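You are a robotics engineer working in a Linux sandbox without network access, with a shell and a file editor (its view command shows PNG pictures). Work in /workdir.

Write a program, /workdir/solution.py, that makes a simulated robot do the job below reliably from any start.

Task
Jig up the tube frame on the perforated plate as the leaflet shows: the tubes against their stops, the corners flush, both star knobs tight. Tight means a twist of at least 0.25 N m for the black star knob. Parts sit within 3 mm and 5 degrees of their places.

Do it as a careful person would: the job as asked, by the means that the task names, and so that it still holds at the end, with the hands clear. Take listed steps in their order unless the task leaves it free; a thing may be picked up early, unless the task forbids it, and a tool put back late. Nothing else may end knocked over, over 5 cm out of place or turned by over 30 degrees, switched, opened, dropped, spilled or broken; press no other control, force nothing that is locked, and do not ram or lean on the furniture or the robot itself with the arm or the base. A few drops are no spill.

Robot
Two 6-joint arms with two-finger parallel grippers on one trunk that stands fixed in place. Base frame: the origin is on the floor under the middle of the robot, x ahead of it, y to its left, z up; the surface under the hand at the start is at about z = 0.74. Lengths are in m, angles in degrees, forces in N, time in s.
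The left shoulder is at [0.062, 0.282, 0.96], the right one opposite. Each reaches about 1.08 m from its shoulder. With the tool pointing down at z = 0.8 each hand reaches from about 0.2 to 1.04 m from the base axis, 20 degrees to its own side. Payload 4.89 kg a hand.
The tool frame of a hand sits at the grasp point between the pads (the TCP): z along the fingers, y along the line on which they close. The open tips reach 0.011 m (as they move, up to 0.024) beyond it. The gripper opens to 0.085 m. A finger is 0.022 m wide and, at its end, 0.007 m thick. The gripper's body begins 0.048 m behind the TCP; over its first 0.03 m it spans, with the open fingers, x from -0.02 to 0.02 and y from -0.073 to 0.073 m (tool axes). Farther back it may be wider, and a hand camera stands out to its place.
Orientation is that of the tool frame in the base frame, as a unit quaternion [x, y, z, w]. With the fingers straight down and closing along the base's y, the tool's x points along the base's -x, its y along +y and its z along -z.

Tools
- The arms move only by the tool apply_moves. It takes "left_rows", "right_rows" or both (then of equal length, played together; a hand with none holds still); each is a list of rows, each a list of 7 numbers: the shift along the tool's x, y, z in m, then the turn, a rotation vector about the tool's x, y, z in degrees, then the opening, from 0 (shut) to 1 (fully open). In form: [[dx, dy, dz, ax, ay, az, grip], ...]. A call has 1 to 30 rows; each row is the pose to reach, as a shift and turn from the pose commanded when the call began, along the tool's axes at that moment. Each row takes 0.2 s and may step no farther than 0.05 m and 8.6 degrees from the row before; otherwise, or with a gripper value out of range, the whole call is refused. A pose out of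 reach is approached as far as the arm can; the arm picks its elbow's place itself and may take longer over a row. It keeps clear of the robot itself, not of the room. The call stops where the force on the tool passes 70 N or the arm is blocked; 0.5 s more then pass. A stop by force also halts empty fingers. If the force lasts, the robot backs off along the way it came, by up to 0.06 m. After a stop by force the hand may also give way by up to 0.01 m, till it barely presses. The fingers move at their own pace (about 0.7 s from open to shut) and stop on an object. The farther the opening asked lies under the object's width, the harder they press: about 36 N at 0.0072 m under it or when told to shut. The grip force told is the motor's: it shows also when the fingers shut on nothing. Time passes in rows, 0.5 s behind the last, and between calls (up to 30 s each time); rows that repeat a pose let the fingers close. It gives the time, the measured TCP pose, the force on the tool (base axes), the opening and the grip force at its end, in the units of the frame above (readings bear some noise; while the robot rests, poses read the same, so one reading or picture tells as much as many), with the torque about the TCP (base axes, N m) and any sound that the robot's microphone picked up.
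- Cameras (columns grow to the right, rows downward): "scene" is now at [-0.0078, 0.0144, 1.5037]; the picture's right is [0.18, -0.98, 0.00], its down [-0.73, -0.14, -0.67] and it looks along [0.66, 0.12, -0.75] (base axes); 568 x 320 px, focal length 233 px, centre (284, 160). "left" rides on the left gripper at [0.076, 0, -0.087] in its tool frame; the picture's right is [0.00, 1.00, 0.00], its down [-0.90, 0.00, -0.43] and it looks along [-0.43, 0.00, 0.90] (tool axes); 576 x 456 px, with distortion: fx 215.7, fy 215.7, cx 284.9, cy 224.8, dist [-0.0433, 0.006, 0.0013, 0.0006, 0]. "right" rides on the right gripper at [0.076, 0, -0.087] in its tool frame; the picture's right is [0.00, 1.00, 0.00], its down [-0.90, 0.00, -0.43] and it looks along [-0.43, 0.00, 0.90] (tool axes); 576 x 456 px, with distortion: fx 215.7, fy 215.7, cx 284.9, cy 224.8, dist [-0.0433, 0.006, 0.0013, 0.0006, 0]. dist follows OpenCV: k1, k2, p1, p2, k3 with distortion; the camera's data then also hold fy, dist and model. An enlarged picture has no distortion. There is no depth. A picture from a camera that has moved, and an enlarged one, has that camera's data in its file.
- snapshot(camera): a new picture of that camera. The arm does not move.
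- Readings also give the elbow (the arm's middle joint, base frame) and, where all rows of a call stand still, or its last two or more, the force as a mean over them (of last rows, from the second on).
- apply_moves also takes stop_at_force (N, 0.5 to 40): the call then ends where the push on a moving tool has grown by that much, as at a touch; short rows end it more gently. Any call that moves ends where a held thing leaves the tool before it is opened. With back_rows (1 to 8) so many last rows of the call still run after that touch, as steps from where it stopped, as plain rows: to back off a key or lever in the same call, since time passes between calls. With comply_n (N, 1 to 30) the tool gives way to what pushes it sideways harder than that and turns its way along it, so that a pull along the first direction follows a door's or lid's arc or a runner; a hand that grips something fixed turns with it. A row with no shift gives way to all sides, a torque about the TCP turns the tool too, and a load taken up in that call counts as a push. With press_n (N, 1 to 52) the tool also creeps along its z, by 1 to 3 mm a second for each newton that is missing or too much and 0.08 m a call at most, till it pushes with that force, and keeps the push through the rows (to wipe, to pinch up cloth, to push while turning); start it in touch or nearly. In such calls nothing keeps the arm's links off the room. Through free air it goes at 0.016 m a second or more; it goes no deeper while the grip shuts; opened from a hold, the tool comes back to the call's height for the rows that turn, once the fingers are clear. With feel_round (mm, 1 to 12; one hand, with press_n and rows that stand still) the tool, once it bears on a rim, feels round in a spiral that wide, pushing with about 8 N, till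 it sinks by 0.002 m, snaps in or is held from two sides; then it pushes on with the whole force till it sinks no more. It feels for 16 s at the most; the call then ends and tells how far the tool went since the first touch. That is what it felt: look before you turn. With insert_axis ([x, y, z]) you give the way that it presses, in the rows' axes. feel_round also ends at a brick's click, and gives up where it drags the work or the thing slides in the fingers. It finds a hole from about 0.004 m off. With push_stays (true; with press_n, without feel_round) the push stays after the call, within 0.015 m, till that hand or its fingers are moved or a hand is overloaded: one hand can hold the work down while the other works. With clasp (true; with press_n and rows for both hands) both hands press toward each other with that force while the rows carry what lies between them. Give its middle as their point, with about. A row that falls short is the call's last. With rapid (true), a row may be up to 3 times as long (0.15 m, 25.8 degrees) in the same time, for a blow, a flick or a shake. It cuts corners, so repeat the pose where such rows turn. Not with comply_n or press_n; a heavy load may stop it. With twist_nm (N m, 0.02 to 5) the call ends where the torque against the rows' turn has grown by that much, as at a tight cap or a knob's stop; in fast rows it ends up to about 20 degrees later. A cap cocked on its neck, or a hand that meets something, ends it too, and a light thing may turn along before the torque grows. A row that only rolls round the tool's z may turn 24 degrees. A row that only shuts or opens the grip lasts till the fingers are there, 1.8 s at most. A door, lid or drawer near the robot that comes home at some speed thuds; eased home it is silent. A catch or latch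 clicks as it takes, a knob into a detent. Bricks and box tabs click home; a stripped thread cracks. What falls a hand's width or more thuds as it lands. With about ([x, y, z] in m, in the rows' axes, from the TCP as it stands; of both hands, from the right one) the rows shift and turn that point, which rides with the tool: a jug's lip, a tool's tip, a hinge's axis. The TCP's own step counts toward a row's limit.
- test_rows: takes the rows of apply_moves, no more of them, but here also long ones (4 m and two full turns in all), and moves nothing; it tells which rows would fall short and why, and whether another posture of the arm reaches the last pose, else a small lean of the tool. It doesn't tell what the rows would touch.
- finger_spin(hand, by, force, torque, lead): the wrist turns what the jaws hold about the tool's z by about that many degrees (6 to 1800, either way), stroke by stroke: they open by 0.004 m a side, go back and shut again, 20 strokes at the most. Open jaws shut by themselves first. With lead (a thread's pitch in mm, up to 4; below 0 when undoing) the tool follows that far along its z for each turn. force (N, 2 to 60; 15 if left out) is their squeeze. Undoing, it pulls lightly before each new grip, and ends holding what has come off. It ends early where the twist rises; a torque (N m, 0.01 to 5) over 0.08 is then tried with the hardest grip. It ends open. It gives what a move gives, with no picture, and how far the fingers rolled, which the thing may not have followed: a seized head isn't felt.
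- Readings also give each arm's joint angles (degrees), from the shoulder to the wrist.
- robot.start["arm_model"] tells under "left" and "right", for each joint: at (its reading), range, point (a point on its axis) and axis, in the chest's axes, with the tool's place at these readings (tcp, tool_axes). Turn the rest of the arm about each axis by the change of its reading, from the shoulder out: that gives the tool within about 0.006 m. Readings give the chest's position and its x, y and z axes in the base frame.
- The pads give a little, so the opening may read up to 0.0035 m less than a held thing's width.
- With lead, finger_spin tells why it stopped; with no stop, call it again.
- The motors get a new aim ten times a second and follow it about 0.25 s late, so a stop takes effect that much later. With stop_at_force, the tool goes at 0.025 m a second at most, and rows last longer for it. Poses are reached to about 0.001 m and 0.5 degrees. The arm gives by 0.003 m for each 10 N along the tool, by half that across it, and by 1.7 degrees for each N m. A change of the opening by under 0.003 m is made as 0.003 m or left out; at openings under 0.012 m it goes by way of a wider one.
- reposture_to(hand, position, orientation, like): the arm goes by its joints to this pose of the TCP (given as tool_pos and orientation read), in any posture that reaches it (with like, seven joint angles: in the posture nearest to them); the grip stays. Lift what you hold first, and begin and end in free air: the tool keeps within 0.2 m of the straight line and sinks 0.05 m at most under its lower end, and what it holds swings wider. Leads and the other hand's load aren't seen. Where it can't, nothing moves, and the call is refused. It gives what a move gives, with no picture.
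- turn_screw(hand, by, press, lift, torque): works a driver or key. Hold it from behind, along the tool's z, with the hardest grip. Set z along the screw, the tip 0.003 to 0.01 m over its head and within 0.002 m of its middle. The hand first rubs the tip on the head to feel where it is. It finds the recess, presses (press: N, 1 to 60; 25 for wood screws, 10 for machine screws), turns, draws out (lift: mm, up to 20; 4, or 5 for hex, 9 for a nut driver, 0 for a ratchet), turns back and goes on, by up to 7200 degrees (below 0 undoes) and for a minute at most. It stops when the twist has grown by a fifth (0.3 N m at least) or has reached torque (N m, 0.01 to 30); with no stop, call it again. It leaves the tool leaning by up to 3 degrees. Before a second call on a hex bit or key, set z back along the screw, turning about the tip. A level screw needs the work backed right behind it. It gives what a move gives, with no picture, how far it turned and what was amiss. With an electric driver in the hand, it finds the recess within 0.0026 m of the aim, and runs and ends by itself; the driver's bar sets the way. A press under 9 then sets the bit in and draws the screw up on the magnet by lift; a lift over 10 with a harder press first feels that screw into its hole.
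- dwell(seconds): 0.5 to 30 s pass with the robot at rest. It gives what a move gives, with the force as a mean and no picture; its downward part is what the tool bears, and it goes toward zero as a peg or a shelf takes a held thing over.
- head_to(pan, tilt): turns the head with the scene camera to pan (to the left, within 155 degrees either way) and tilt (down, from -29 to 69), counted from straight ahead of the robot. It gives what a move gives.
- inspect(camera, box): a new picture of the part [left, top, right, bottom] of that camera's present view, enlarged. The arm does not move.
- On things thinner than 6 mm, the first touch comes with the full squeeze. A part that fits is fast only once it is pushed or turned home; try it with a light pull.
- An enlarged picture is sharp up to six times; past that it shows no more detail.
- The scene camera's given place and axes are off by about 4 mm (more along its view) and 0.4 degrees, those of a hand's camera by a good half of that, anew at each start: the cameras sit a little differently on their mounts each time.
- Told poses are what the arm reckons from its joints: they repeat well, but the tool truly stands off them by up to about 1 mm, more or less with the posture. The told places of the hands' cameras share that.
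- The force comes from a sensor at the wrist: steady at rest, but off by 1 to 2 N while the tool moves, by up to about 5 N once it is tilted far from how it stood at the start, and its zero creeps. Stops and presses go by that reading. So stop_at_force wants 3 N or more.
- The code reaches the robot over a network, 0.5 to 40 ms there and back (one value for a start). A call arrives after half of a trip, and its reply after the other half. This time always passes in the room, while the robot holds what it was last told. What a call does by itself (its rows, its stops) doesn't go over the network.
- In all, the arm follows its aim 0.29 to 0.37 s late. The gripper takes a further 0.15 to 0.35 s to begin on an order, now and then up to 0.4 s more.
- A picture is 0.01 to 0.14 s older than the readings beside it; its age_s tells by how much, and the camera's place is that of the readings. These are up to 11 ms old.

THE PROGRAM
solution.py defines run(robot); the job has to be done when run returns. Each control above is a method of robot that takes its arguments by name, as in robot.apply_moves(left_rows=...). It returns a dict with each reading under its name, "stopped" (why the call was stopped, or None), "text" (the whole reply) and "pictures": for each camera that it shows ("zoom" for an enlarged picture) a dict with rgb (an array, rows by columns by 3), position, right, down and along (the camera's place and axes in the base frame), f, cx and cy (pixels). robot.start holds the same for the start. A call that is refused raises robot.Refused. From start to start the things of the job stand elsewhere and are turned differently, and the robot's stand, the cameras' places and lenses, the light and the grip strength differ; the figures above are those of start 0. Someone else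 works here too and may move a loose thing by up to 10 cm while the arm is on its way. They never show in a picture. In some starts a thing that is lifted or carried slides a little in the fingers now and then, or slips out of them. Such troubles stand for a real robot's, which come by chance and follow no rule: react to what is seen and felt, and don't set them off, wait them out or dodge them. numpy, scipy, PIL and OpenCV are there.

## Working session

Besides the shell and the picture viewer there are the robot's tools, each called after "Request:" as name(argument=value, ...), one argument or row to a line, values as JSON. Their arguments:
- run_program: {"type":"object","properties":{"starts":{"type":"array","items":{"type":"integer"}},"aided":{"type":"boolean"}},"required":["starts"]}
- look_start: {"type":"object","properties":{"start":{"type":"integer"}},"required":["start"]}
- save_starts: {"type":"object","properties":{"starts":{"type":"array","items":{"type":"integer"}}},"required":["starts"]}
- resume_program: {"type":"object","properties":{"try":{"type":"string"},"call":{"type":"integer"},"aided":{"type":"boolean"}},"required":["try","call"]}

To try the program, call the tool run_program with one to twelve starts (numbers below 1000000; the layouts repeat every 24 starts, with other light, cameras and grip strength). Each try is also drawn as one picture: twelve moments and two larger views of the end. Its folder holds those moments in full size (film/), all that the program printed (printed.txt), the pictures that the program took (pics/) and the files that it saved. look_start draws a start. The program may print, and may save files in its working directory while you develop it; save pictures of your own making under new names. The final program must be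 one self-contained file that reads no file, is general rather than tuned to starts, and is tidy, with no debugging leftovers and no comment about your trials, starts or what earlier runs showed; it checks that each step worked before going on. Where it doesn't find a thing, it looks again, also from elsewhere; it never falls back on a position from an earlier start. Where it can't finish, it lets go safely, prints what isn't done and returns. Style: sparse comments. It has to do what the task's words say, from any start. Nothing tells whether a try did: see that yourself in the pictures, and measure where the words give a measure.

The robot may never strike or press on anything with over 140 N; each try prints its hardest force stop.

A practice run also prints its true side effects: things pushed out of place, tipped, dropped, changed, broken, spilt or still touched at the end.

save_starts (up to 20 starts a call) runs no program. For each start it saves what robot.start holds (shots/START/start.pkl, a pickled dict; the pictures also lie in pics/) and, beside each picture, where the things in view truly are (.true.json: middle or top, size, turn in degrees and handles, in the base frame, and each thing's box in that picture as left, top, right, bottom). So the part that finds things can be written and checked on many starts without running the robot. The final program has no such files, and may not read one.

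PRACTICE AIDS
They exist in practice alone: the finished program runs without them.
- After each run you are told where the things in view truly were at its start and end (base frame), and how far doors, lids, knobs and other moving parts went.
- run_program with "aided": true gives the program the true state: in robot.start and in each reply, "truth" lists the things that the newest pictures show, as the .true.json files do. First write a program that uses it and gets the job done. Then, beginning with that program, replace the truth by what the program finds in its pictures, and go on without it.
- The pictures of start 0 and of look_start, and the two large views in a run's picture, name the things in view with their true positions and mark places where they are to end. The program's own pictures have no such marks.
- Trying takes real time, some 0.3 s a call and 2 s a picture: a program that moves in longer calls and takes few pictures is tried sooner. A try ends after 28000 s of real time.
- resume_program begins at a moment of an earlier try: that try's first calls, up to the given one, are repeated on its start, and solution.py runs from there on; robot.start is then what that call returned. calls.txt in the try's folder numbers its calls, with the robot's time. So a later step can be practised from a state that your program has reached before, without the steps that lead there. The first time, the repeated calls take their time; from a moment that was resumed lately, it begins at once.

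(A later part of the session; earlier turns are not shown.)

```bash
cd /workdir && cat src/p3_finding.py src/p4_arm.py
```

```text
# ---------------------------------------------------------------- finding things

CELL = 2 * MM
ROOM = 35 * MM
BY_SIZE = ("long tube", "cross plate", "bar", "short tube", "knob", "ring", "pin", "stop")


@cache
def outline_mask(kind, tilt):
    """A resting part's outline from above, on a grid, and the height at which it lies."""
    part = Part.resting(kind, (0, 0), 0, tilt=tilt)
    half = CELL * np.ceil(max(part.shape.radius, part.shape.height / 2) / CELL + 6)
    heights = np.arange(0.5 * MM, 0.05, MM)
    grids = [level_grid((-half, -half), (half + MM, half + MM), z, CELL) for z in heights]
    layers = np.array([part.shape.contains(part.pose.to_local(grid)) for grid in grids])
    areas = layers.sum((1, 2))
    height = heights[areas >= (0.99 if tilt == 90 else 0.8) * areas.max()].max()
    return layers.any(0).astype(np.float32), height


def filled(view, part):
    """How well nearly all of the part's face has its colour."""
    mask, height = outline_mask(part.kind, part.tilt)
    cells = np.argwhere(cv2.erode(mask, np.ones((3, 3))) > 0) - (len(mask) - 1) / 2
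    level = Part.resting(part.kind, (0, 0), 0, tilt=part.tilt).pose
    face = (part.pose @ level.inverse()).to_world(np.c_[cells * CELL, np.full(len(cells), height)])
    seen = view.shows(face)
    if seen.mean() < 0.3:
        return 0.0
    values = sample(view.colour(part.colour), view.project(face[seen]))
    return float(np.percentile(values, 12 if part.colour == "metal" else 30))


def angle_step(shape):
    return float(np.clip(0.2 / shape.radius, 1.5, 10))


def confirmed(view, part, span):
    """The part fitted to the edges within span of its place, or None if it isn't there."""
    shape, pivot = part.shape, part.middle
    if not part.round:
        motions, yaws = SLIDE_AND_TURN, np.array([-1, 0, 1]) * min(span / shape.radius * 20, 6)
    elif part.kind == "knob":
        motions, yaws = SLIDE_AND_TURN, np.arange(0, 60, 10)
    else:
        motions, yaws = SLIDE, [0]
    poses = [part.turned(rot_z(yaw) @ part.pose.R).pose for yaw in yaws]
    pose = search([view], shape, poses, np.eye(3)[:2], (span, span))[0]
    pose, agree = refine([view], shape, pose, motions, pivot=pivot, reaches=(3, 2, 1.5))
    part = replace(part, pose=pose, merit=agree)
    if isinstance(shape, Block):
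        return part if agree > 0.35 and filled(view, part) > 0.25 else None
    close = view.pixel_size(pivot) < 0.7 * MM
    return part if close and agree > 0.45 or agree > 0.2 and filled(view, part) > 0.25 else None


def contrast(views, part):
    """How much more of the part's colour lies within its outline than in a band round it."""
    within, round_it = [[0.0]], [[0.0]]
    for view in views:
        body, size = np.zeros(view.free.shape, np.uint8), 2 * int(5 * MM / view.pixel_size(part.middle)) + 1
        for points in part.surfaces(1):
            cv2.fillConvexPoly(body, cv2.convexHull(view.project(points).astype(np.int32)), 1)
        band = cv2.dilate(body, np.ones((size, size), np.uint8)) - body
        colour = view.colour(part.colour)
        within.append(colour[body * view.free > 0])
        round_it.append(colour[band * view.free > 0])
    return float(np.concatenate(within).mean() - np.concatenate(round_it).mean())


def fitted(views, part, motions):
    doubt = [5 if motion[:3].any() else 10 for motion in motions]
    pose, agree = refine(views, part.shape, part.pose, motions, doubt, part.middle, reaches=(7, 5, 4, 3, 2, 1.5))
    return Part(part.kind, pose, agree + contrast(views, Part(part.kind, pose)))


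def located(views, guess):
    """The best fit of a part that lies near the guess in any attitude, from views of several sides."""
    shape, step = guess.shape, angle_step(guess.shape)
    if isinstance(shape, Block):
        turns = [guess.pose.R @ rot_z(yaw * step) @ rot_y(pitch) @ turn([roll, 0, 0])
                 for yaw in range(-2, 3) for pitch in np.arange(-24, 25, 2 * step) for roll in (0, -20, 20)]
        spans = (shape.length / 6, 12 * MM, 15 * MM)
    else:
        turns = [rot_z(yaw) @ rot_y(tilt) for tilt in range(0, 91 if guess.kind == "ring" else 181, 18)
                 for yaw in np.linspace(0, 360, int(20 * np.sin(np.radians(tilt))) + 1, endpoint=False)]
        spans = (12 * MM, 12 * MM, 15 * MM)
    poses = search(views, shape, [guess.turned(R).pose for R in turns], rot_z(guess.pose.yaw).T, spans, steps=6)
    rough = [Part(guess.kind, pose) for pose in poses[:130]]
    starts = [guess] + rough[:4] + sorted(rough[4:], key=lambda part: -contrast(views, part))[:5]
    return best_first(fitted(views, part, FREE) for part in starts)[0]


def overlap(a, b):
    return min(outside(solid, a.skin(0.01)).min() for solid in b.solids()) < -5 * MM


def perched(part):
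    """Whether the part stands out higher than it would on the table or in the rack."""
    return part.heights()[1] > Part.resting(part.kind, (0, 0), TABLE, tilt=part.tilt).heights()[1] + 8 * MM


def best_first(parts):
    return sorted(parts, key=lambda part: -part.merit)


def best_view(views, part):
    skin = part.skin(0.01)
    return max(views, key=lambda view: view.shows(skin).mean() ** 4 / np.linalg.norm(view.camera.p - part.middle) ** 2)


class Survey:
    """Views of a level patch, searched as one picture from above."""

    def __init__(self, views, low, high):
        self.views, self.low, self.high = views, low, high

    def picture(self, colour, z):
        grid = level_grid(self.low, self.high, z, CELL)
        total, weights = np.zeros((2, *grid.shape[:2]), np.float32)
        for view in self.views:
            uv = view.project(grid)
            weight = (sample(view.free, uv) > 0.99) / np.linalg.norm(grid - view.camera.p, axis=2) ** 8
            total += weight * sample(view.colour(colour), uv)
            weights += weight
        return total / np.maximum(weights, 1e-9)

    def candidates(self, kind, floor, tilt=0, most=1):
        """Places where the part's outline is filled with its colour and its surroundings are not."""
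        mask, height = outline_mask(kind, tilt)
        picture = self.picture(COLOURS.get(kind, "metal"), floor + height) ** (1 if floor < PLATE_TOP else 2)
        shape, yaws = SHAPES[kind], [0.0]
        if tilt == 90 or isinstance(shape, Block):
            yaws = np.arange(0, 360 if tilt else 180, angle_step(shape)) - 90
        best, best_yaw = np.zeros((2, *picture.shape), np.float32)
        for yaw in yaws:
            turned = cv2.warpAffine(mask, cv2.getRotationMatrix2D(((len(mask) - 1) / 2,) * 2, yaw, 1), mask.shape)
            border = cv2.dilate(turned, cv2.getStructuringElement(cv2.MORPH_ELLIPSE, (7, 7))) - turned
            kernel = turned / turned.sum() - border / border.sum()
            score = cv2.filter2D(picture, -1, kernel, borderType=cv2.BORDER_REPLICATE)
            best_yaw[score > best] = yaw
            best = np.maximum(best, score)
        grid, found = level_grid(self.low, self.high, floor, CELL), []
        while len(found) < most and best.max() > 0.12:
            at = np.unravel_index(best.argmax(), best.shape)
            part = replace(Part.resting(kind, grid[at], floor, float(best_yaw[at]), tilt), merit=float(best[at]))
            found.append(part)
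            for solid in part.solids():
                best[outside(solid, grid) < 6 * MM] = 0
        return found

    def parts(self, rack):
        """The parts that rest on the table or stand in the rack."""
        found = []
        for kind in BY_SIZE:
            fits = []
            for tilt in TILTS.get(kind, (0,)):
                for guess in self.candidates(kind, TABLE, tilt, COUNTS[kind] + 8):
                    if rack and outside(rack.solids()[0], guess.middle) < -5 * MM:
                        guess = guess.shifted(UP * (RACK_TOP - TABLE - SHANK * (kind in ("stop", "pin") and tilt == 0)))
                    if not any(overlap(guess, other) for other in found):
                        if part := confirmed(best_view(self.views, guess), guess, 6 * MM):
                            fits.append(replace(part, merit=(part.merit + 0.3) * guess.merit ** 2 * (0.7 if tilt == 180 else 1)))
            for part in best_first(fits):
                if sum(p.kind == kind for p in found) < COUNTS[kind] and not any(overlap(part, p) for p in found):
                    found.append(part)
        return found


def unobstructed(view, solids, z, margin=0.0):
    """The view without as much of the solids as stands higher than z."""
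    return view.without([foot.to_world(surface(a + margin, b and b + margin, max(z - foot.p[2], 0), top - foot.p[2], 0.03))
                         for foot, a, b, top in solids if top > z + 0.1 * MM])


def solids_of(parts):
    return [solid for part in parts for solid in part.solids()]


class Bench:
    """What stands on the table."""

    def __init__(self, plate):
        self.plate = plate
        self.leaflet = self.rack = None
        self.loose, self.placed, self.misses = [], [], []
        self.bare = np.zeros((0, 3))

    def on_plate(self, y, a, b, bottom, top):
        return Solid(self.plate @ Pose([0, y * MM, bottom - PLATE_TOP]), a * MM, b and b * MM, top)

    @property
    def slab(self):
        return self.on_plate(0, 125, 175, PLATE_UNDERSIDE, PLATE_TOP)

    def fixtures(self):
        """The plate with its feet, studs and nuts."""
        solids = [self.slab]
        for side in (-1, 1):
            solids += [self.on_plate(side * 125, 147, 16, TABLE, TABLE + 8 * MM),
                       self.on_plate(side * 100, 5, None, PLATE_TOP, STUD_TOP),
                       self.on_plate(side * 100, 9.5, None, PLATE_TOP, PLATE_TOP + 10 * MM)]
        return solids

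    def tent(self):
        """The leaflet, which stands like a roof behind its front edge."""
        return [Solid(self.leaflet.pose @ Pose([0.083, 0, 0]), 0.098 - 0.095 * share, 0.213, TABLE + 0.019 + 0.285 * share)
                for share in np.arange(0, 1, 1 / 15) if self.leaflet]

    def solids(self, but=None):
        parts = [part for part in [self.rack] + self.loose + self.placed if part and part is not but]
        return self.fixtures() + self.tent() + solids_of(parts)

    def inland(self, points):
        """How far the points are from the table's nearest edge."""
        xy = np.asarray(points)[..., :2]
        return np.minimum(xy - self.bare[:, :2].min(0), self.bare[:, :2].max(0) - xy).min(-1) + ROOM

    def supports(self, part):
        """The heights of the table and of all that lies under the part."""
        skin = part.skin(0.01)
        return [TABLE] + [solid.top for solid in self.solids(but=part) if outside(solid, skin).min() < 3 * MM]

    def clear_view(self, view, part):
        return unobstructed(view, self.solids(but=part), part.heights()[1] - 5 * MM)

    def survey(self, views, floor=TABLE):
        views = [unobstructed(unobstructed(view, self.tent(), TABLE), self.fixtures(), floor) for view in views]
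        return Survey(views, *(self.plate.p[:2] + [[-0.25, -0.68], [0.45, 0.68]]))

    def missing(self, kind):
        return COUNTS[kind] - sum(part.kind == kind for part in self.loose + self.placed)

    def take_stock(self, views):
        """Find the leaflet, the rack, the loose parts and the bare spots of the table."""
        behind = Survey(self.survey(views).views, *(self.plate.p[:2] + [[0.12, -0.45], [0.4, 0.45]]))
        for leaflet in behind.candidates("leaflet", TABLE):
            self.leaflet = leaflet
        table = self.survey(views)
        for rack in table.candidates("rack", TABLE):
            self.rack = confirmed(best_view(table.views, rack), rack, 25 * MM) or rack
        self.loose = table.parts(self.rack)
        room = cv2.distanceTransform(np.pad(table.picture("wood", TABLE) > 0.5, 1).astype(np.uint8), cv2.DIST_L2, 3)
        self.bare = level_grid(table.low, table.high, TABLE, CELL)[::10, ::10][room[1:-1:10, 1:-1:10] * CELL > ROOM]

    def still_there(self, views, part):
        seen = confirmed(best_view([self.clear_view(view, part) for view in views], part), part, 4 * MM)
        return seen is not None and apart(seen.middle, part.middle) < 4 * MM

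    def suspects(self, views, kind):
        """Patches of a kind's colour that no known part accounts for, as guesses at several heights."""
        alike = solids_of(p for p in self.loose + self.placed if COLOURS.get(p.kind) == COLOURS.get(kind))
        views, guesses = [unobstructed(view, alike, TABLE, 2 * MM) for view in views], []
        for floor in np.arange(TABLE, STUD_TOP, 22 * MM):
            survey, kept = self.survey(views, floor), []
            for guess in best_first(g for tilt in TILTS.get(kind, (0,)) for g in survey.candidates(kind, floor, tilt, 8)):
                if (self.inland(guess.middle) > 0 and floor < max(self.supports(guess)) + 12 * MM
                        and all(apart(guess.middle, other.middle) > 12 * MM for other in kept)):
                    kept.append(guess)
            guesses += kept
        return best_first(guesses)

    def stray(self, views, guesses):
        """The part that the views show near the guesses, or None. It rests flat unless it clearly fits better askew."""
        fits = [located([self.clear_view(view, guess) for view in views], guess) for guess in guesses]
        for part in best_first(fits):
            if part.merit > 0.7 and not any(p.shape.contains(p.pose.to_local(part.middle)) for p in self.loose + self.placed):
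                floors = self.supports(part)
                if part.kind in ("stop", "pin") and part.tilt == 0:
                    floors += [floor - SHANK for floor in floors if floor in (PLATE_TOP, RACK_TOP)]
                floor = min(floors, key=lambda z: abs(z - part.heights()[0]))
                flat = Part.resting(part.kind, part.middle, floor, part.bearing, part.tilt)
                flat = fitted([self.clear_view(view, part) for view in views], flat, SLIDE_AND_TURN)
                gap = abs(np.subtract(flat.heights(), part.heights())).max()
                return flat if gap < 3 * MM or gap < 8 * MM and flat.merit > part.merit - 0.12 else part
        return None

    def covered(self, part):
        return any(other.heights()[0] > part.heights()[1] - MM and overlap(other, part) for other in self.placed)


# ---------------------------------------------------------------- arms
# An aim is [x, y, z, yaw, lean]: the fingers always close along a level line, and lean
# tips them about that line, away from the hand's camera.

WRIST = np.array([0, 0, -0.24])


def aim_at(point, yaw=0.0, lean=0.0):
    return np.array([*point, yaw, lean], float)


def tool_pose(aim):
    return Pose(aim[:3], rot_z(aim[3]) @ rot_y(-aim[4]) @ DOWN)


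def aim_of(tool, near_yaw):
    yaw = near_yaw + wrap(heading(tool.R[:, 1]) - 90 - near_yaw)
    ahead = rot_z(-yaw) @ tool.R[:, 2]
    return aim_at(tool.p, yaw, np.degrees(np.arctan2(ahead[0], -ahead[2])))


def shifted(aim, shift):
    return aim + np.r_[shift, 0, 0]


def raised(aim, by):
    return shifted(aim, UP * by)


def at_height(aim, z):
    return raised(aim, z - aim[2])


class Arm:
    def __init__(self, robot, side):
        self.robot, self.side = robot, side
        self.sign = 1 if side == "left" else -1
        start = robot.start
        model = start["arm_model"][side]
        used = [i for i, (low, high) in enumerate(model["range"]) if high > low]
        chest = Pose(start["chest position"], np.array(start["chest axes"]).T)
        self.used = used
        self.home = np.array(model["at"])[used]
        self.limits = np.array(model["range"])[used]
        self.points = chest.to_world(np.array(model["point"])[used])
        self.axes = unit(np.array(model["axis"])[used] @ chest.R.T)
        self.home_tool = chest @ Pose(model["tcp"], np.array(model["tool_axes"]).T)
        self.read(start)
        self.grip = min(self.opening / FULL_OPENING, 1.0)
        self.mount = None
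        self.lens = View(start["pictures"][side])
        self.camera_on_tool = self.tool.inverse() @ self.lens.told

    def read(self, reply):
        self.reply = reply
        self.tool = Pose(reply[self.side + "_tool_pos"], Rotation.from_quat(reply[self.side + "_orientation"]).as_matrix())
        self.force = np.array(reply[self.side + "_force"])
        self.torque = np.array(reply[self.side + "_wrist_torque"])
        self.opening = reply[self.side + "_gripper_width"]
        self.joints = np.array(reply[self.side + "_joint angles"])[self.used]
        self.aim = aim_of(self.tool, self.sign * (self.joints[5] - self.joints[0]))
        return reply

    def easy_yaw(self, point):
        """The yaw at which the last joint is in the middle of its range."""
        return heading(point - self.points[0]) + self.sign * 10

    def near(self, aim):
        """A quick test: the wrist is near enough to the shoulder, and clear of the trunk and the other arm."""
        wrist = tool_pose(aim).to_world(WRIST)
        return wrist[0] > 0.36 and self.sign * wrist[1] > -0.26 and apart(wrist, self.points[0]) < 0.94

    def solve(self, aim):
        """Joint angles for the aim in the arm's working posture, or None beyond its reach."""
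        goal = tool_pose(aim)
        swing = -self.sign * self.easy_yaw(goal.to_world(WRIST))
        joints = np.array([swing, 25, 85, 110, 90, swing + self.sign * aim[3]], float)
        for _ in range(25):
            links, columns = Pose([0, 0, 0]), []
            for point, axis, R in zip(self.points, self.axes, turn(self.axes * (joints - self.home)[:, None])):
                columns.append((links.to_world(point), links.R @ axis))
                links = links @ Pose(point - R @ point, R)
            tool = links @ self.home_tool
            error = np.r_[goal.p - tool.p, 0.3 * np.radians(turn_of(goal.R @ tool.R.T))]
            if np.linalg.norm(error) < 0.5 * MM:
                within = (joints > self.limits[:, 0] + 8).all() and (joints < self.limits[:, 1] - 8).all()
                return joints if within and joints[2] > 18 else None
            points, axes = (np.array(c) for c in zip(*columns))
            J = np.hstack([np.cross(axes, tool.p - points), 0.3 * axes]).T
            step = np.degrees(np.linalg.solve(J.T @ J + 1e-5 * np.eye(6), J.T @ error))
            joints += step * min(1, 25 / abs(step).max())
        return None

    def reaches(self, *aims):
        return all(self.near(aim) and self.solve(aim) is not None for aim in aims)

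    def play(self, rows, **options):
        rows = [[float(v) for v in row] + [float(self.grip)] for row in rows]
        return self.read(self.robot.apply_moves(**{self.side + "_rows": rows}, **options))

    def row_to(self, aim):
        step = self.tool.inverse() @ tool_pose(aim)
        return np.r_[step.p, turn_of(step.R)]

    def move(self, *aims, step=0.045, settle=1, **options):
        """Go through the aims on straight lines. Gives the reason if the move was stopped."""
        path, here = [], self.aim
        for aim in aims:
            change = aim - here
            count = max(np.linalg.norm(change[:3]) / step, np.hypot(*change[3:]) / 8)
            if count > 0.02 or aim is aims[-1]:
                shares = np.linspace(0, 1, int(np.ceil(count + 1e-6)) + 1)[1:]
                if count > 0.4 and not options:
                    shares = np.insert(shares, -1, 1 - 0.2 / len(shares))
                path += [here + share * change for share in shares]
            here = aim
        path += [here] * settle
        while path:
            part, path = path[:30], path[30:]
            while abs(part[-1][3] - self.aim[3]) > 170 or abs(np.array(part)[:, 3] - self.aim[3]).max() > 170:
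                path.insert(0, part.pop())
            stopped = self.play([self.row_to(aim) for aim in part], **options)["stopped"]
            short = np.linalg.norm(self.tool.p - part[-1][:3])
            if not stopped and 6 * MM < short < 15 * MM:
                stopped = self.play([self.row_to(part[-1])] * 2, **options)["stopped"]
            if stopped or np.linalg.norm(self.tool.p - part[-1][:3]) > 6 * MM:
                return stopped or "the hand fell short"
        return None

    def roll(self, angle, sink=0.0, step=22, **options):
        count = int(np.ceil(abs(angle) / step))
        return self.play([[0, 0, sink * k / count, 0, 0, angle * k / count] for k in range(1, count + 1)], **options)

    def set_opening(self, opening):
        self.grip = min(opening / FULL_OPENING, 1.0)

    def fingers_to(self, opening):
        self.set_opening(opening)
        self.play([np.zeros(6)])

    def look(self, points=None, box=None):
        """An enlarged picture of the box, or of what lies round the points."""
        if box is None:
            uv = self.lens.project(np.asarray(points), self.tool @ self.camera_on_tool)
            size = np.array(self.lens.rgb.shape[1::-1])
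            low, high = np.clip(uv.min(0), 0, size), np.clip(uv.max(0), 0, size)
            half = np.clip(((high - low) / size).max(), 1 / 6, 1) * size / 2
            middle = np.clip((low + high) / 2, half, size - half)
            box = [*(middle - half), *(middle + half)]
        reply = self.robot.inspect(camera=self.side, box=[int(round(v)) for v in box])
        return View(reply["pictures"]["zoom"], self.mount, self.tool, self.opening)
```

```bash
cd /workdir && cat src/p5_planner.py
```

```text
# ---------------------------------------------------------------- planning

# Width across the grip, its height on the upright part, and the lowest place for the finger tips (mm).
GRIPS = {"stop": (25, 31, 23), "pin": (12, 34, 27.5), "ring": (28, 5.5, 1.5), "knob": (44, 20, 13.5),
         "long tube": (25, 15, 7), "short tube": (25, 15, 7), "cross plate": (40, 6, 1.8), "bar": (40, 7, 2.5)}
PAD = 11 * MM
AWKWARD = 9.0


@dataclass(eq=False)
class Grasp:
    held: Pose
    width: float
    opening: float
    cost: float

    @property
    def hand(self):
        return np.concatenate([hand_points(self.opening), hand_points(self.width)[::3]])


@dataclass
class Transfer:
    arm: Arm
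    part: Part
    pick: np.ndarray
    cost: float
    grasp: Grasp
    goal: Part
    place: np.ndarray


@dataclass
class Drag:
    arm: Arm
    part: Part
    pick: np.ndarray
    cost: float
    shift: np.ndarray


def grip_sites(kind, tilt):
    """Where a resting part can be pinched: width, height on its axis, lowest tip height, yaw and cost."""
    shape = SHAPES[kind]
    if tilt == 0:
        return [(*np.array(GRIPS[kind]) * MM, 0, 0)]
    sites = [(2 * r, (z0 + z1) / 2, 2 * MM, 0, 2 * (r < shape.radius)) for r, _, z0, z1 in shape.solids]
    if tilt == 90:
        sites.append((shape.height, shape.height / 2, 2 * MM, 90, 2))
        sites += [(*site[:3], site[3] + 180, site[4]) for site in sites]
    return sites


@cache
def grasps(kind, tilt, slack):
    """Ways to hold a resting part, the best first; slack widens the opening."""
    part, found = Part.resting(kind, (0, 0), 0, tilt=tilt), []
    block = isinstance(part.shape, Block)
    leans = (0, 20, -20, 40, -40, 45, -45, -50) if tilt else (0, 12, -12, 20 if kind == "ring" else 24)
    offsets = [x for x in range(-48, 49, 8) if abs(x) < part.shape.length / MM / 2 - 12] if block else (0, -5, 5, -8, 8)
    for (width, height, lowest, yaw, cost), lean, offset in product(grip_sites(kind, tilt), leans, offsets):
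        R = tool_pose(aim_at([0, 0, 0], yaw, lean)).R
        anchor = part.pose.to_world(height * UP) + offset * MM * (part.axis if block else R[:, 0])
        depth = min((anchor[2] - lowest - PAD * abs(R[2, 0])) / -R[2, 2], 9 * MM)
        held = Pose(anchor + (depth - tip_reach(width)) * R[:, 2], R).inverse() @ part.pose
        if depth > 0 and not part.shape.contains(held.to_local(hand_points(width + 2 * MM))).any():
            cost += (0 if tilt else abs(lean) / 10) + (offset / (30 if block else 5)) ** 2
            found += [Grasp(held, width, width + slack + spare * MM, cost + extra) for spare, extra in ((10, 0), (5, 1.5))]
    return sorted(found, key=lambda grasp: grasp.cost)


def hover(part):
    """The height over its grip from which the hand's camera takes in the whole part."""
    return max(0.06, part.shape.radius)


def clear_height(aims, body, solids, margin):
    """The lowest height at which the body (points in the tool frame) clears the solids at all the aims."""
    height = 0.0
    for aim in aims:
        points = tool_pose(at_height(aim, 0)).to_world(body)
        height = max(height, TABLE + margin - points[:, 2].min())
        for solid in solids:
            low = points[points[:, 2] + height < solid.top + margin]
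            low = low[outside(solid, low) < margin]
            if len(low):
                height = solid.top + margin - low[:, 2].min()
    return height


def cheapest(actions, enough=2.0):
    best = None
    for action in filter(None, actions):
        if best is None or action.cost < best.cost:
            best = action
        if best.cost < enough:
            break
    return best


class Planner:
    """Finds the next thing to do with one loose part."""

    def __init__(self, bench, arms, part):
        self.bench, self.arms, self.part = bench, arms, part
        self.solids = bench.solids(but=part)
        self.aim = cache(self.aim)

    def risk(self, aim, points):
        """The cost of bringing the hand's points there: for tight room and for having missed there before."""
        gap = min(clearance(points, self.solids), 6 * (points[:, 2].min() - TABLE)) / MM
        misses = sum(apart(aim, miss) < 6 * MM and abs(wrap(aim[3] - miss[3], 180)) < 25 for miss in self.bench.misses)
        return max(7 - gap, 0) ** 2 / 8 + AWKWARD * misses if gap > 0.5 else np.inf

    def aim(self, arm, grasp, part):
        """The cost and aim of the best way to hold the part, where it is, with this grasp."""
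        pose, spins = part.level, (0, 180)
        if part.round:
            pose, spins = Pose(pose.p, self.bench.plate.R @ rot_y(part.tilt)), np.arange(0, 360, 7.5)
        easy, options = arm.easy_yaw(pose.p), []
        for spin in spins:
            tool = pose @ Pose([0, 0, 0], rot_z(spin)) @ grasp.held.inverse()
            if abs(tool.R[2, 1]) < 0.1 and tool.R[2, 2] < -0.6 and (aim := aim_of(tool, easy))[4] < 46:
                stretch = max(apart(aim, arm.points[0]) - 0.8, 0)
                options.append((((aim[3] - easy) / 130) ** 2 + 4 * stretch, aim))
        best, hand = (np.inf, None), grasp.hand
        for cost, aim in sorted(options, key=lambda option: option[0]):
            if cost < best[0] and arm.near(aim):
                cost += self.risk(aim, tool_pose(aim).to_world(hand))
                if cost < best[0] and arm.reaches(aim, raised(aim, hover(part) + 0.04)):
                    best = (cost, aim)
        return best

    def transfer(self, part, goal):
        rolled = abs(part.pose.R[2, 1]) * part.shape.height if isinstance(part.shape, Block) else 0
        best = None
        for grasp, (rank, arm) in product(grasps(part.kind, part.tilt, round(rolled, 3)), enumerate(self.arms)):
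            cost, limit = grasp.cost + 0.4 * rank, best.cost if best else np.inf
            if cost < limit:
                pick_cost, pick = self.aim(arm, grasp, part)
                if cost + pick_cost < limit:
                    place_cost, place = self.aim(arm, grasp, goal)
                    if cost + pick_cost + place_cost < limit:
                        best = Transfer(arm, part, pick, cost + pick_cost + place_cost, grasp, goal, place)
        return best

    def rests(self, part, tilt, most):
        """Ways to put the part down on roomy spots of the table, the nearest spots first."""
        spots = self.bench.bare
        room = np.min([outside(solid, spots) for solid in self.solids], 0)
        effort = (np.linalg.norm(spots - part.middle, axis=1) + 2 * np.maximum(spots[:, 0] - 0.75, 0)
                  + 6 * np.maximum(0.13 - self.bench.inland(spots), 0) - 2 * np.minimum(room, 0.1))
        effort[room < part.shape.radius + 0.025] = np.inf
        yaws = range(0, 360, 45) if tilt == 90 else (0, 90) if isinstance(part.shape, Block) else (0,)
        for _ in range(most):
            if np.isfinite(effort).any():
                spot = spots[effort.argmin()]
                effort[np.linalg.norm(spots - spot, axis=1) < 0.09] = np.inf
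                yield from (Part.resting(part.kind, spot, TABLE, yaw, tilt) for yaw in yaws)

    def to_table(self, part, tilt):
        return cheapest(self.transfer(part, rest) for rest in self.rests(part, tilt, 5))

    def advance(self, part, goal):
        """Take an upright part to its goal, and turn any other a quarter turn toward upright."""
        return self.to_table(part, part.tilt - 90) if part.tilt else self.transfer(part, goal)

    def relay(self, goal):
        """Move the part to a spot from which it can advance."""
        for rest in self.rests(self.part, self.part.tilt, 25):
            first = self.transfer(self.part, rest)
            then = first and self.advance(rest, goal)
            if then and then.cost < AWKWARD:
                return replace(first, cost=first.cost + then.cost + 3)
        return None

    def drag(self, goal):
        """Slide a low part over the table, the shut fingers pressing on its top, to where it can advance."""
        part, skin = self.part, self.part.skin()
        low, top = part.heights()
        if low > TABLE + 3 * MM or top > PLATE_UNDERSIDE:
            return None
        others = [solid for solid in self.solids if solid.foot.p[2] < top]
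        least = min(clearance(skin, others), 0) - 0.5 * MM
        crown = skin[skin[:, 2] > top - 0.5 * MM].mean(0) + UP * tip_reach(0)
        for distance, angle in product((0.025, 0.05, 0.08, 0.12), (90, -90, 0, 180, 45, -45, 135, -135)):
            way = rot_z(part.bearing + angle)[:, 0]
            rest, shifts = part.shifted(way * distance), np.outer(np.linspace(4 * MM, distance, 12), way)
            if self.bench.inland(rest.middle) < 0.04 or clearance(np.concatenate(skin + shifts[:, None]), others) < least:
                continue
            drags = []
            for arm, lead, yaw in product(self.arms, (0, 8, 16), (0, 90)):
                easy = arm.easy_yaw(crown)
                pick = aim_at(crown + lead * MM * way, easy + wrap(heading(way) + yaw - easy, 180))
                hand = tool_pose(pick).to_world(hand_points(0.0))
                cost = lead / 4 + self.risk(pick, np.concatenate([hand, *(hand + shifts[1::2, None])]))
                if np.isfinite(cost) and arm.reaches(pick, shifted(pick, shifts[-1]), raised(pick, hover(part))):
                    drags.append(Drag(arm, part, pick, cost, shifts[-1]))
            first = cheapest(drags, 0)
            then = first and (self.advance(rest, goal) or self.to_table(rest, rest.tilt))
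            if then and then.cost < AWKWARD - 2:
                return replace(first, cost=first.cost / 2 + then.cost + 3)
        return None

    def make_room(self, goal):
        """Move away the loose part that is most in the way."""
        alone = copy.copy(self.bench)
        alone.loose, others = [self.part], [part for part in self.bench.loose if part is not self.part]
        planner = Planner(alone, self.arms, self.part)
        then = planner.advance(self.part, goal) or planner.relay(goal)
        if then and others:
            hand = tool_pose(then.pick).to_world(then.grasp.hand)
            other = min(others, key=lambda part: clearance(hand, part.solids()))
            planner = Planner(self.bench, self.arms, other)
            planner.solids.append(Solid(Pose(self.part.middle), self.part.shape.radius + 0.06, None, TABLE - 0.01))
            if clearance(hand, other.solids()) < 5 * MM and (first := planner.to_table(other, other.tilt)):
                return replace(first, cost=first.cost + then.cost + 4)
        return None


def next_action(bench, arms, goal):
    """The next transfer or drag toward the goal, or None. Parts that lie on other things are taken down first."""
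    for part in sorted(filter(perched, bench.loose), key=lambda part: -part.middle[2]):
        planner = Planner(bench, arms, part)
        if action := cheapest(planner.to_table(part, tilt) for tilt in sorted({max(part.tilt - 90, 0), part.tilt})):
            return action
    parts = sorted((p for p in bench.loose if p.kind == goal.kind), key=lambda p: (p.tilt, apart(p.middle, goal.middle)))
    planners = [Planner(bench, arms, part) for part in parts]
    best = cheapest(planner.advance(planner.part, goal) for planner in planners)
    for detour, planner in product((Planner.relay, Planner.drag, Planner.make_room), planners):
        if best is None or best.cost > AWKWARD:
            best = cheapest([best, detour(planner, goal)])
    return best
```

```bash
cd /workdir && cat src/p6_job.py
```

```text
# ---------------------------------------------------------------- the job

WIDE = [108, 0, 468, 285]
LOOKOUT = 1.05
THREAD = 9 * MM


def steps():
    """The leaflet's steps: kind, name of the place, and the part's pose in the plate's frame."""
    def at(kind, names, z):
        return [(kind, name, Pose(hole(name) + UP * z * MM)) for name in names]

    return (at("stop", ("B1", "F1", "A3", "G3", "B5", "F5"), -18) + at("pin", ("D2", "D4"), -18)
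            + [("long tube", name, Pose([x * MM, 0, 0], rot_z(90))) for name, x in (("B5-F5", 75), ("B1-F1", -75))]
            + [("short tube", name, Pose([0, y * MM, 0])) for name, y in (("A3", 125), ("G3", -125))]
            + at("cross plate", ("D3",), 8) + at("bar", STUDS, 25) + at("ring", STUDS, 37) + at("knob", STUDS, 55))


class Surprise(Exception):
    """Things are not as they were last seen."""


class Unfinished(Exception):
    """The job can't go on."""


def aligned(aim, held, goal):
    """The aim, near this one, that brings a held part (its pose in the tool frame) to the goal."""
    aim, tool = aim.copy(), tool_pose(aim)
    part = tool @ held
    aim[4] -= np.degrees(np.arcsin(np.cross(part.R[:, 2], goal.pose.R[:, 2]) @ tool.R[:, 1]))
    if isinstance(goal.shape, Block):
        aim[3] += wrap(goal.pose.yaw - part.yaw, 180)
    aim[:3] = goal.pose.p - tool_pose(aim).R @ held.p
    return aim


def around(part, margin):
    skin = part.skin(0.02)
    return np.concatenate([skin + shift for shift in circle(margin, 0, count=8)[0]])


def fit_held(view, load):
    """The held part's pose in the tool frame, as the picture shows it."""
    tool, shape = view.tool, load.shape
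    pose, pivot = tool @ load.pose, tool.to_world(UP * 0.015)
    across = tool.R[:, 1]
    along = np.cross(across, UP)
    motions = np.array([shift_along(along), shift_along(across), turn_about(UP), shift_along(UP), turn_about(across)])
    doubt = [3, 1, 20 if load.kind == "knob" else 0.5, 3, 5]
    steady, agree = refine([view], shape, pose, motions[:3], doubt[:3], pivot, held=True, reaches=(5, 3, 2, 1.5))
    poses = [moved(pose, motions[4:], [pitch], pivot) for pitch in (0, -2, 2, -5, 5, -9, 9, -14, 14, -20, 20)]
    ends_show = (abs(view.outline(shape, pose, held=True)[3][:, 0]) < 0.7).sum() >= 10
    slid = search([view], shape, poses, (along, UP), (10 * MM * ends_show, 10 * MM), held=True)[0]
    slid, slid_agree = refine([view], shape, slid, motions, doubt, pivot, held=True)
    return tool.inverse() @ (slid if slid_agree > agree + 0.15 else steady)


def between(aims):
    """Closely spaced aims on the straight lines through these."""
    path = []
    for a, b in zip(aims, aims[1:]):
        count = int(max(apart(a, b) / 0.015, apart(a[3:], b[3:]) / 6)) + 2
        path += [a + share * (b - a) for share in np.linspace(0, 1, count)]
    return path


class Job:
    def __init__(self, robot):
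        self.robot = robot
        self.arms = [Arm(robot, side) for side in ("right", "left")]
        self.bench = None
        self.grasp = self.load = None
        self.goals, self.doubtful, self.tight = [], [], []

    @property
    def arm(self):
        return self.arms[0]

    # -------- moving

    def go(self, *aims, **options):
        stopped = self.arm.move(*aims, **options)
        if stopped:
            raise Surprise(stopped)

    def feel(self, aim, force=8):
        """Go gently straight above the aim and on to it. Gives the reason if the hand was stopped."""
        return self.arm.move(at_height(aim, self.arm.aim[2]), aim, step=4 * MM, stop_at_force=force)

    def travel(self, aim, above=0.0, opening=None):
        """Rise, cross over as low as is clear, and come to a clear height over the aim."""
        arm, margin = self.arm, 12 * MM
        openings = {arm.opening, arm.opening if opening is None else opening}
        body = np.concatenate([hand_points(round(min(w, FULL_OPENING), 3)) for w in openings])
        if self.load:
            body = np.concatenate([body, self.load.skin()])
        solids = self.bench.solids() if self.bench else []
        end = max(clear_height([aim], body, solids, margin), aim[2] + above)
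        # A leaning hand that swings round far out may leave the arm's reach, so it can go by way of no lean.
        ways = ([aim], [np.r_[arm.aim[:4], 0], np.r_[aim[:4], 0], aim])
        way = min(ways, key=lambda aims: np.mean([not arm.reaches(at_height(a, end + 0.03))
                                                  for a in between([arm.aim, *aims])[::3]]))
        path = between([arm.aim, *way])
        sag = 0.1 * self.load.shape.radius if self.load and len(path) > 2 else 0
        cross = clear_height(path, body, solids, margin) + sag
        step = 0.035 if self.load else 0.047
        if cross > arm.aim[2] + 2 * MM:
            self.go(at_height(arm.aim, cross), step=step, settle=0)
        if opening is not None:
            arm.set_opening(opening)
        if cross > end + 2 * MM or len(way) > 1:
            self.go(*(at_height(a, cross) for a in way), step=step, settle=0)
        self.go(at_height(aim, end), step=step, settle=2)

    def park(self):
        self.travel(aim_at([0.42, self.arm.sign * 0.62, LOOKOUT]), opening=FULL_OPENING)

    def use(self, arm):
        if arm is not self.arm:
            self.park()
            self.arms.reverse()

    def use_for(self, point):
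        """Work with an arm that reaches over the point, the present one if it does."""
        self.use(min(self.arms, key=lambda arm: not arm.reaches(aim_at(point + 0.1 * UP, arm.easy_yaw(point)))))
        return self.arm

    def look_from(self, point, yaw=0, at=None):
        """A picture, wide or of these points, with the hand at the point or as near to there as it gets."""
        arm = self.arm
        aim = aim_at([max(point[0], 0.38), arm.sign * max(arm.sign * point[1], -0.25), point[2]], yaw)
        for _ in range(20):
            if not arm.reaches(aim):
                aim[:2] -= 0.012 * unit(aim[:2] - arm.points[0][:2])
                aim[4] += 1.5
        self.travel(aim, opening=FULL_OPENING)
        return arm.look(box=WIDE) if at is None else arm.look(at)

    # -------- looking

    def find_bench(self):
        pictures = self.robot.start["pictures"]
        views = [View(pictures["scene"])] + [View(pictures[arm.side], None, arm.tool, arm.opening) for arm in self.arms]
        plate = find_plate(views)
        self.use(self.arms[1])
        for pan, tilt in ((0, 45), (25, 50), (-25, 50), (0, 60)):
            if plate is None:
                self.park()
                self.robot.head_to(pan=pan, tilt=tilt)
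                plate = find_plate([View(self.robot.snapshot(camera="scene")["pictures"]["scene"])])
        if plate is None:
            raise Unfinished("the plate is not in sight")
        self.bench = Bench(plate)

    def calibrate(self):
        views, sign = [], self.arm.sign
        for x, y, z, yaw in ((-0.03, 0.06, 0.2, 0), (-0.05, -0.01, 0.15, -65), (-0.06, 0.06, 0.15, 55),
                             (-0.08, 0, 0.25, -30), (-0.05, 0.1, 0.25, 30)):
            views.append(self.look_from(self.bench.plate.p + [x, sign * y, z], sign * yaw))
            found = calibrate(views, self.bench.plate) if len(views) >= 3 else None
            if found:
                self.arm.mount, self.bench.plate = found
                return
        raise Unfinished("the plate's holes can't be made out")

    def look_round(self, nudge=0.0):
        """Pictures of the whole table, from both hands."""
        views = []
        for arm in list(self.arms):
            self.use(arm)
            if arm.mount is None:
                self.calibrate()
            middle = (0, 0.02) if arm.side == "left" else (0.19, 0.02)
            for x, y in np.array([middle, (0, 0.24), (0.22, 0.26), (0.22, 0.48), (0, 0.48)]) + nudge:
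                views.append(self.look_from([*(self.bench.plate.p[:2] + [x, arm.sign * y]), LOOKOUT]))
        return views

    def study(self, guesses):
        """Look at a spot from four sides. Gives the stray part that lies there, or None."""
        spot = guesses[0].middle
        self.use(self.arms[int(self.arm.sign * spot[1] < -0.1)])
        points = np.concatenate([around(guess, 0.08) for guess in guesses])
        views = [self.look_from([spot[0] + x, spot[1] + y, LOOKOUT - 0.08], at=points)
                 for x, y in ((0.03, 0.12), (0.1, 0), (0.03, -0.12), (-0.06, 0))]
        return self.bench.stray(views, guesses)

    def look_again(self, nudge):
        """Keep the loose parts that are still where they were, and search for the others."""
        bench = self.bench
        self.empty_hand()
        self.arm.move(at_height(self.arm.aim, max(self.arm.aim[2], LOOKOUT - 0.1)))
        views = self.look_round(nudge)
        bench.loose = [part for part in bench.loose if bench.still_there(views, part)]
        self.search(views)
        self.doubtful = [part for part in bench.placed if isinstance(part.shape, Block)]

    def search(self, views):
        bench = self.bench
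        guesses = best_first(guess for kind in COUNTS if bench.missing(kind) for guess in bench.suspects(views, kind))
        for _ in range(4 + 2 * sum(map(bench.missing, COUNTS))):
            if guesses:
                near = [guess for guess in guesses if apart(guess.middle, guesses[0].middle) < 0.04]
                bench.loose += filter(None, [self.study(near[:6])])
                guesses = [guess for guess in guesses if guess not in near and bench.missing(guess.kind)]

    def plate_near(self, view, point):
        """The plate's pose by the holes in this view, true at the point; None if too few of them show."""
        bodies = [part.skin(0.02) for part in self.bench.placed]
        if self.load:
            bodies.append(view.tool.to_world(self.load.skin(0.02)))
        view, shape = view.without(bodies), SHAPES["plate"]
        if len(view.outline(shape, self.bench.plate)[0]) < 50:
            return None
        pose = search([view], shape, [self.bench.plate], np.eye(3)[:2], (5 * MM, 5 * MM))[0]
        pose, agree = refine([view], shape, pose, SLIDE_AND_TURN, (5, 5, 0.5), point)
        return pose if agree > 0.3 else None

    def as_seen(self, view, part):
        """Where the arm that took the view reckons a place on the plate to be."""
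        plate = self.plate_near(view, part.pose.p)
        if plate is None:
            raise Surprise("the plate's holes don't show")
        return replace(part, pose=plate @ self.bench.plate.inverse() @ part.pose)

    def look_at(self, part):
        """Update a loose part from close by. Gives the shift from the bench's places to this arm's."""
        view = self.arm.look(around(part, 0.06))
        seen = confirmed(self.bench.clear_view(view, part), part, 6 * MM)
        if seen is None:
            raise Surprise(f"the {part.kind} is no longer there")
        plate = self.plate_near(view, seen.middle) if outside(self.bench.slab, seen.middle) < 0.06 else None
        shift = plate.to_world(self.bench.plate.to_local(seen.middle)) - seen.middle if plate else np.zeros(3)
        part.pose = seen.pose.shifted(-shift)
        return shift

    # -------- handling

    def way_out(self, part):
        """The level shift that frees a part from under the plate's edge."""
        plate, slab = self.bench.plate, self.bench.slab
        local = plate.to_local(part.middle)[:2]
        beyond = abs(local) - slab[1:3]
        way = plate.R[:, beyond.argmax()] * np.sign(local[beyond.argmax()])
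        for distance in np.arange(0, 0.03, MM) if beyond.max() > 0 else ():
            if outside(slab, part.skin() + way * distance).min() > 2.5 * MM:
                return way * distance
        return np.zeros(3)

    def holding(self):
        return -4 * MM < self.arm.opening - self.grasp.width < 2.5 * MM

    def take(self, plan):
        """Pick the part up. Gives the plan as it stands after a close look, or None if it no longer works."""
        arm, part = self.arm, plan.part
        self.travel(plan.pick, hover(part), plan.grasp.opening)
        shift = self.look_at(part)
        plan = Planner(self.bench, [arm], part).transfer(part, plan.goal)
        if plan is None:
            return None
        pick, self.grasp = shifted(plan.pick, shift), plan.grasp
        self.travel(pick, opening=plan.grasp.opening)
        self.bench.misses.append(plan.pick)
        if self.feel(pick, 6) and arm.aim[2] > pick[2] + 2 * MM:
            raise Surprise(f"something is in the way of the {part.kind}")
        arm.fingers_to(0)
        if not self.holding():
            arm.fingers_to(max(plan.grasp.opening, arm.opening + 8 * MM))
            raise Surprise(f"the {part.kind} was missed")
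        pose = part.level if isinstance(part.shape, Block) else part.pose
        self.load = Part(part.kind, arm.tool.inverse() @ pose.shifted(shift))
        self.bench.misses.pop()
        self.bench.loose.remove(part)
        way = self.way_out(part)
        if way.any():
            arm.move(raised(pick, MM), shifted(raised(pick, MM), way), step=4 * MM, stop_at_force=12)
        return plan

    def insert(self, aim, overshoot=4 * MM):
        """Lower the load to the aim, feeling round for the way in if it catches. Tells whether it got there."""
        arm = self.arm
        for last in (False, True):
            self.feel(raised(aim, -overshoot))
            if not self.holding():
                raise Surprise(f"the {self.load.kind} slipped out")
            if arm.aim[2] < aim[2] + 2 * MM or last:
                return arm.aim[2] < aim[2] + 2 * MM
            down = arm.tool.R.T @ -UP
            arm.play(np.zeros((3, 6)), press_n=10, feel_round=4, insert_axis=[float(v) for v in down])
            aim = at_height(arm.aim, aim[2])

    def lay_tube(self, aim, goal):
        """Lower a tube a little short of its stops, bring it against them and set it down."""
        outward = unit((goal.pose.p - self.bench.plate.p) * [1, 1, 0])
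        slack, height = (2.7 * MM, 12 * MM) if goal.kind == "long tube" else (1.8 * MM, 6 * MM)
        if not self.insert(shifted(raised(aim, height), -slack * outward), overshoot=0):
            return False
        self.arm.move(shifted(self.arm.aim, (slack + 2 * MM) * outward), step=MM, stop_at_force=5)
        return self.insert(at_height(self.arm.aim, aim[2]))

    def release(self):
        self.load = None
        self.arm.fingers_to(self.grasp.opening)

    def set_down(self, aim, rest):
        """Put the load on the table."""
        self.travel(aim)
        load = Part(rest.kind, fit_held(self.arm.look(box=WIDE), self.load))
        aim = aligned(aim, load.pose, rest)
        self.feel(raised(aim, -10 * MM), 5)
        self.release()
        self.bench.loose.append(rest)

    def fit_in(self, aim, goal):
        """Put the load in its place in the jig."""
        for _ in range(3):
            self.travel(aim)
            if not self.holding():
                raise Surprise(f"the {goal.kind} slipped out")
            view = self.arm.look(box=WIDE)
            self.load.pose = fit_held(view, self.load)
            target = self.as_seen(view, goal)
            aim = aligned(aim, self.load.pose, target)
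            self.go(at_height(aim, self.arm.aim[2]), settle=2)
            if self.lay_tube(aim, target) if "tube" in goal.kind else self.insert(aim):
                self.release()
                self.bench.placed.append(goal)
                return
        raise Surprise(f"the {goal.kind} won't go in")

    def drag(self, plan):
        arm, part = self.arm, plan.part
        self.travel(plan.pick, hover(part), 0.04)
        before = part.middle
        pick = shifted(plan.pick, self.look_at(part) + part.middle - before)
        self.travel(pick, opening=0.0)
        self.bench.misses.append(plan.pick)
        self.feel(raised(pick, -4 * MM), 5)
        if abs(arm.aim[2] - pick[2]) > 3 * MM:
            raise Surprise(f"the {part.kind} was missed")
        count = int(np.linalg.norm(plan.shift) / (5 * MM)) + 1
        shares = np.clip(np.arange(-2, count + 2) / count, 0, 1)
        arm.play(np.outer(shares, np.r_[arm.tool.R.T @ plan.shift, 0, 0, 0]), press_n=10)
        part.pose = part.pose.shifted(arm.aim[:3] * [1, 1, 0] - pick[:3] * [1, 1, 0])

    def check(self, goal):
        """Look at a part that was just let go; if it is off its place, it counts as loose again."""
        self.travel(self.arm.aim, above=hover(goal))
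        view = self.arm.look(around(goal, 0.07))
        target = self.as_seen(view, goal)
        seen = confirmed(view, target, 5 * MM)
        turned = abs(wrap(seen.pose.yaw - target.pose.yaw, 180)) if seen and isinstance(goal.shape, Block) else 0
        if seen and apart(seen.middle, target.middle) < 2.3 * MM and turned < 3:
            return
        self.bench.placed.remove(goal)
        if seen is None:
            raise Surprise(f"the {goal.kind} is not in its place")
        self.bench.loose.append(replace(seen, pose=goal.pose @ target.pose.inverse() @ seen.pose))

    def empty_hand(self):
        """Put down whatever the hand still holds."""
        if self.load is None:
            return
        arm = self.arm
        arm.play(np.zeros((4, 6)))
        if self.holding():
            part = Part(self.load.kind, arm.tool @ self.load.pose)
            planner = Planner(self.bench, [arm], part)
            for rest in planner.rests(part, part.tilt, 40):
                _, aim = planner.aim(arm, self.grasp, rest)
                if aim is not None:
                    return self.set_down(aim, rest)
            self.feel(at_height(arm.aim, TABLE), 5)
        self.release()

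    def step_toward(self, goal):
        """Do one thing toward getting a part to its goal."""
        plan = next_action(self.bench, self.arms, goal)
        if plan is None:
            raise Surprise(f"no {goal.kind} is within reach")
        self.use(plan.arm)
        try:
            if isinstance(plan, Drag):
                return self.drag(plan)
            taken = self.take(plan)
        except Surprise:
            self.bench.loose = [part for part in self.bench.loose if part is not plan.part]
            raise
        if taken and taken.goal is goal:
            self.fit_in(taken.place, goal)
            self.check(goal)
        elif taken:
            self.set_down(taken.place, taken.goal)

    def tighten(self, knob):
        """Screw the knob down in strokes, till it bears a slow twist from a fresh grip."""
        width, _, lowest = np.array(GRIPS["knob"]) * MM
        opening, top = width + 12 * MM, knob.pose.p + UP * (lowest + tip_reach(width))
        arm = self.use_for(top)
        start = aim_at(top, arm.easy_yaw(top) + 150)
        self.travel(aim_at(top, arm.easy_yaw(top)), 0.05, opening)
        start[:2] = self.as_seen(arm.look(box=WIDE), knob).pose.p[:2]
        turned, snug = 0.0, 0
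        for _ in range(18):
            arm.roll(arm.aim[3] - start[3] if not snug else -60)
            aim = raised(start, -min(turned / 360 * THREAD_PITCH, THREAD))
            aim[3] = arm.aim[3]
            self.feel(aim)
            arm.fingers_to(0)
            if abs(arm.opening - width) > 4 * MM:
                arm.fingers_to(opening)
                raise Unfinished("a knob came off its stud")
            before = arm.aim[3]
            if snug:
                stopped = arm.roll(40, step=3, twist_nm=0.38)["stopped"]
            else:
                stopped = arm.roll(300, sink=THREAD_PITCH * 300 / 360, step=18, twist_nm=0.15)["stopped"]
            turned += before - arm.aim[3]
            snug = snug + 1 if stopped else 0
            arm.fingers_to(opening)
            if snug == 3:
                self.tight.append(knob)
                return
        raise Unfinished("a knob would not get tight")

    def done(self, goal):
        return goal in (self.tight if goal.kind == "knob" else self.bench.placed)

    def proceed(self, goal):
        bench = self.bench
        if self.doubtful and not any(map(perched, bench.loose)):
            part = self.doubtful.pop(0)
            if part in bench.placed and not bench.covered(part):
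                arm = self.use_for(part.middle)
                self.travel(aim_at(part.middle, arm.easy_yaw(part.middle)), hover(part))
                self.check(part)
        elif goal in bench.placed:
            self.tighten(goal)
        else:
            self.step_toward(goal)

    def work(self):
        self.find_bench()
        views = self.look_round()
        self.bench.take_stock(views)
        self.search(views)
        self.goals = [Part(kind, self.bench.plate @ pose) for kind, _, pose in steps()]
        tries, surprises = Counter(), 0
        while goal := next((goal for goal in self.goals if not self.done(goal)), None):
            tries[goal] += 1
            if tries[goal] > 30 or surprises > 4:
                raise Unfinished(f"a {goal.kind} could not be put in place")
            try:
                if surprises:
                    self.look_again(nudge=0.025 * (0, -1, 1, -2)[surprises - 1])
                self.proceed(goal)
                surprises = 0
            except Surprise as surprise:
                print(f"{surprise}; looking again")
                surprises += 1

    def stand_clear(self):
        self.empty_hand()
        self.park()


def run(robot):
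    job = Job(robot)
    for stage in (job.work, job.stand_clear):
        try:
            stage()
        except (Unfinished, Surprise, robot.Refused) as trouble:
            print(f"Stopped: {trouble}")
    left = [f"{kind} at {name}" for (kind, name, _), goal in zip_longest(steps(), job.goals) if not (goal and job.done(goal))]
    print("Not done: " + ", ".join(left) if left else "The frame is jigged up and both knobs are tight.")
```

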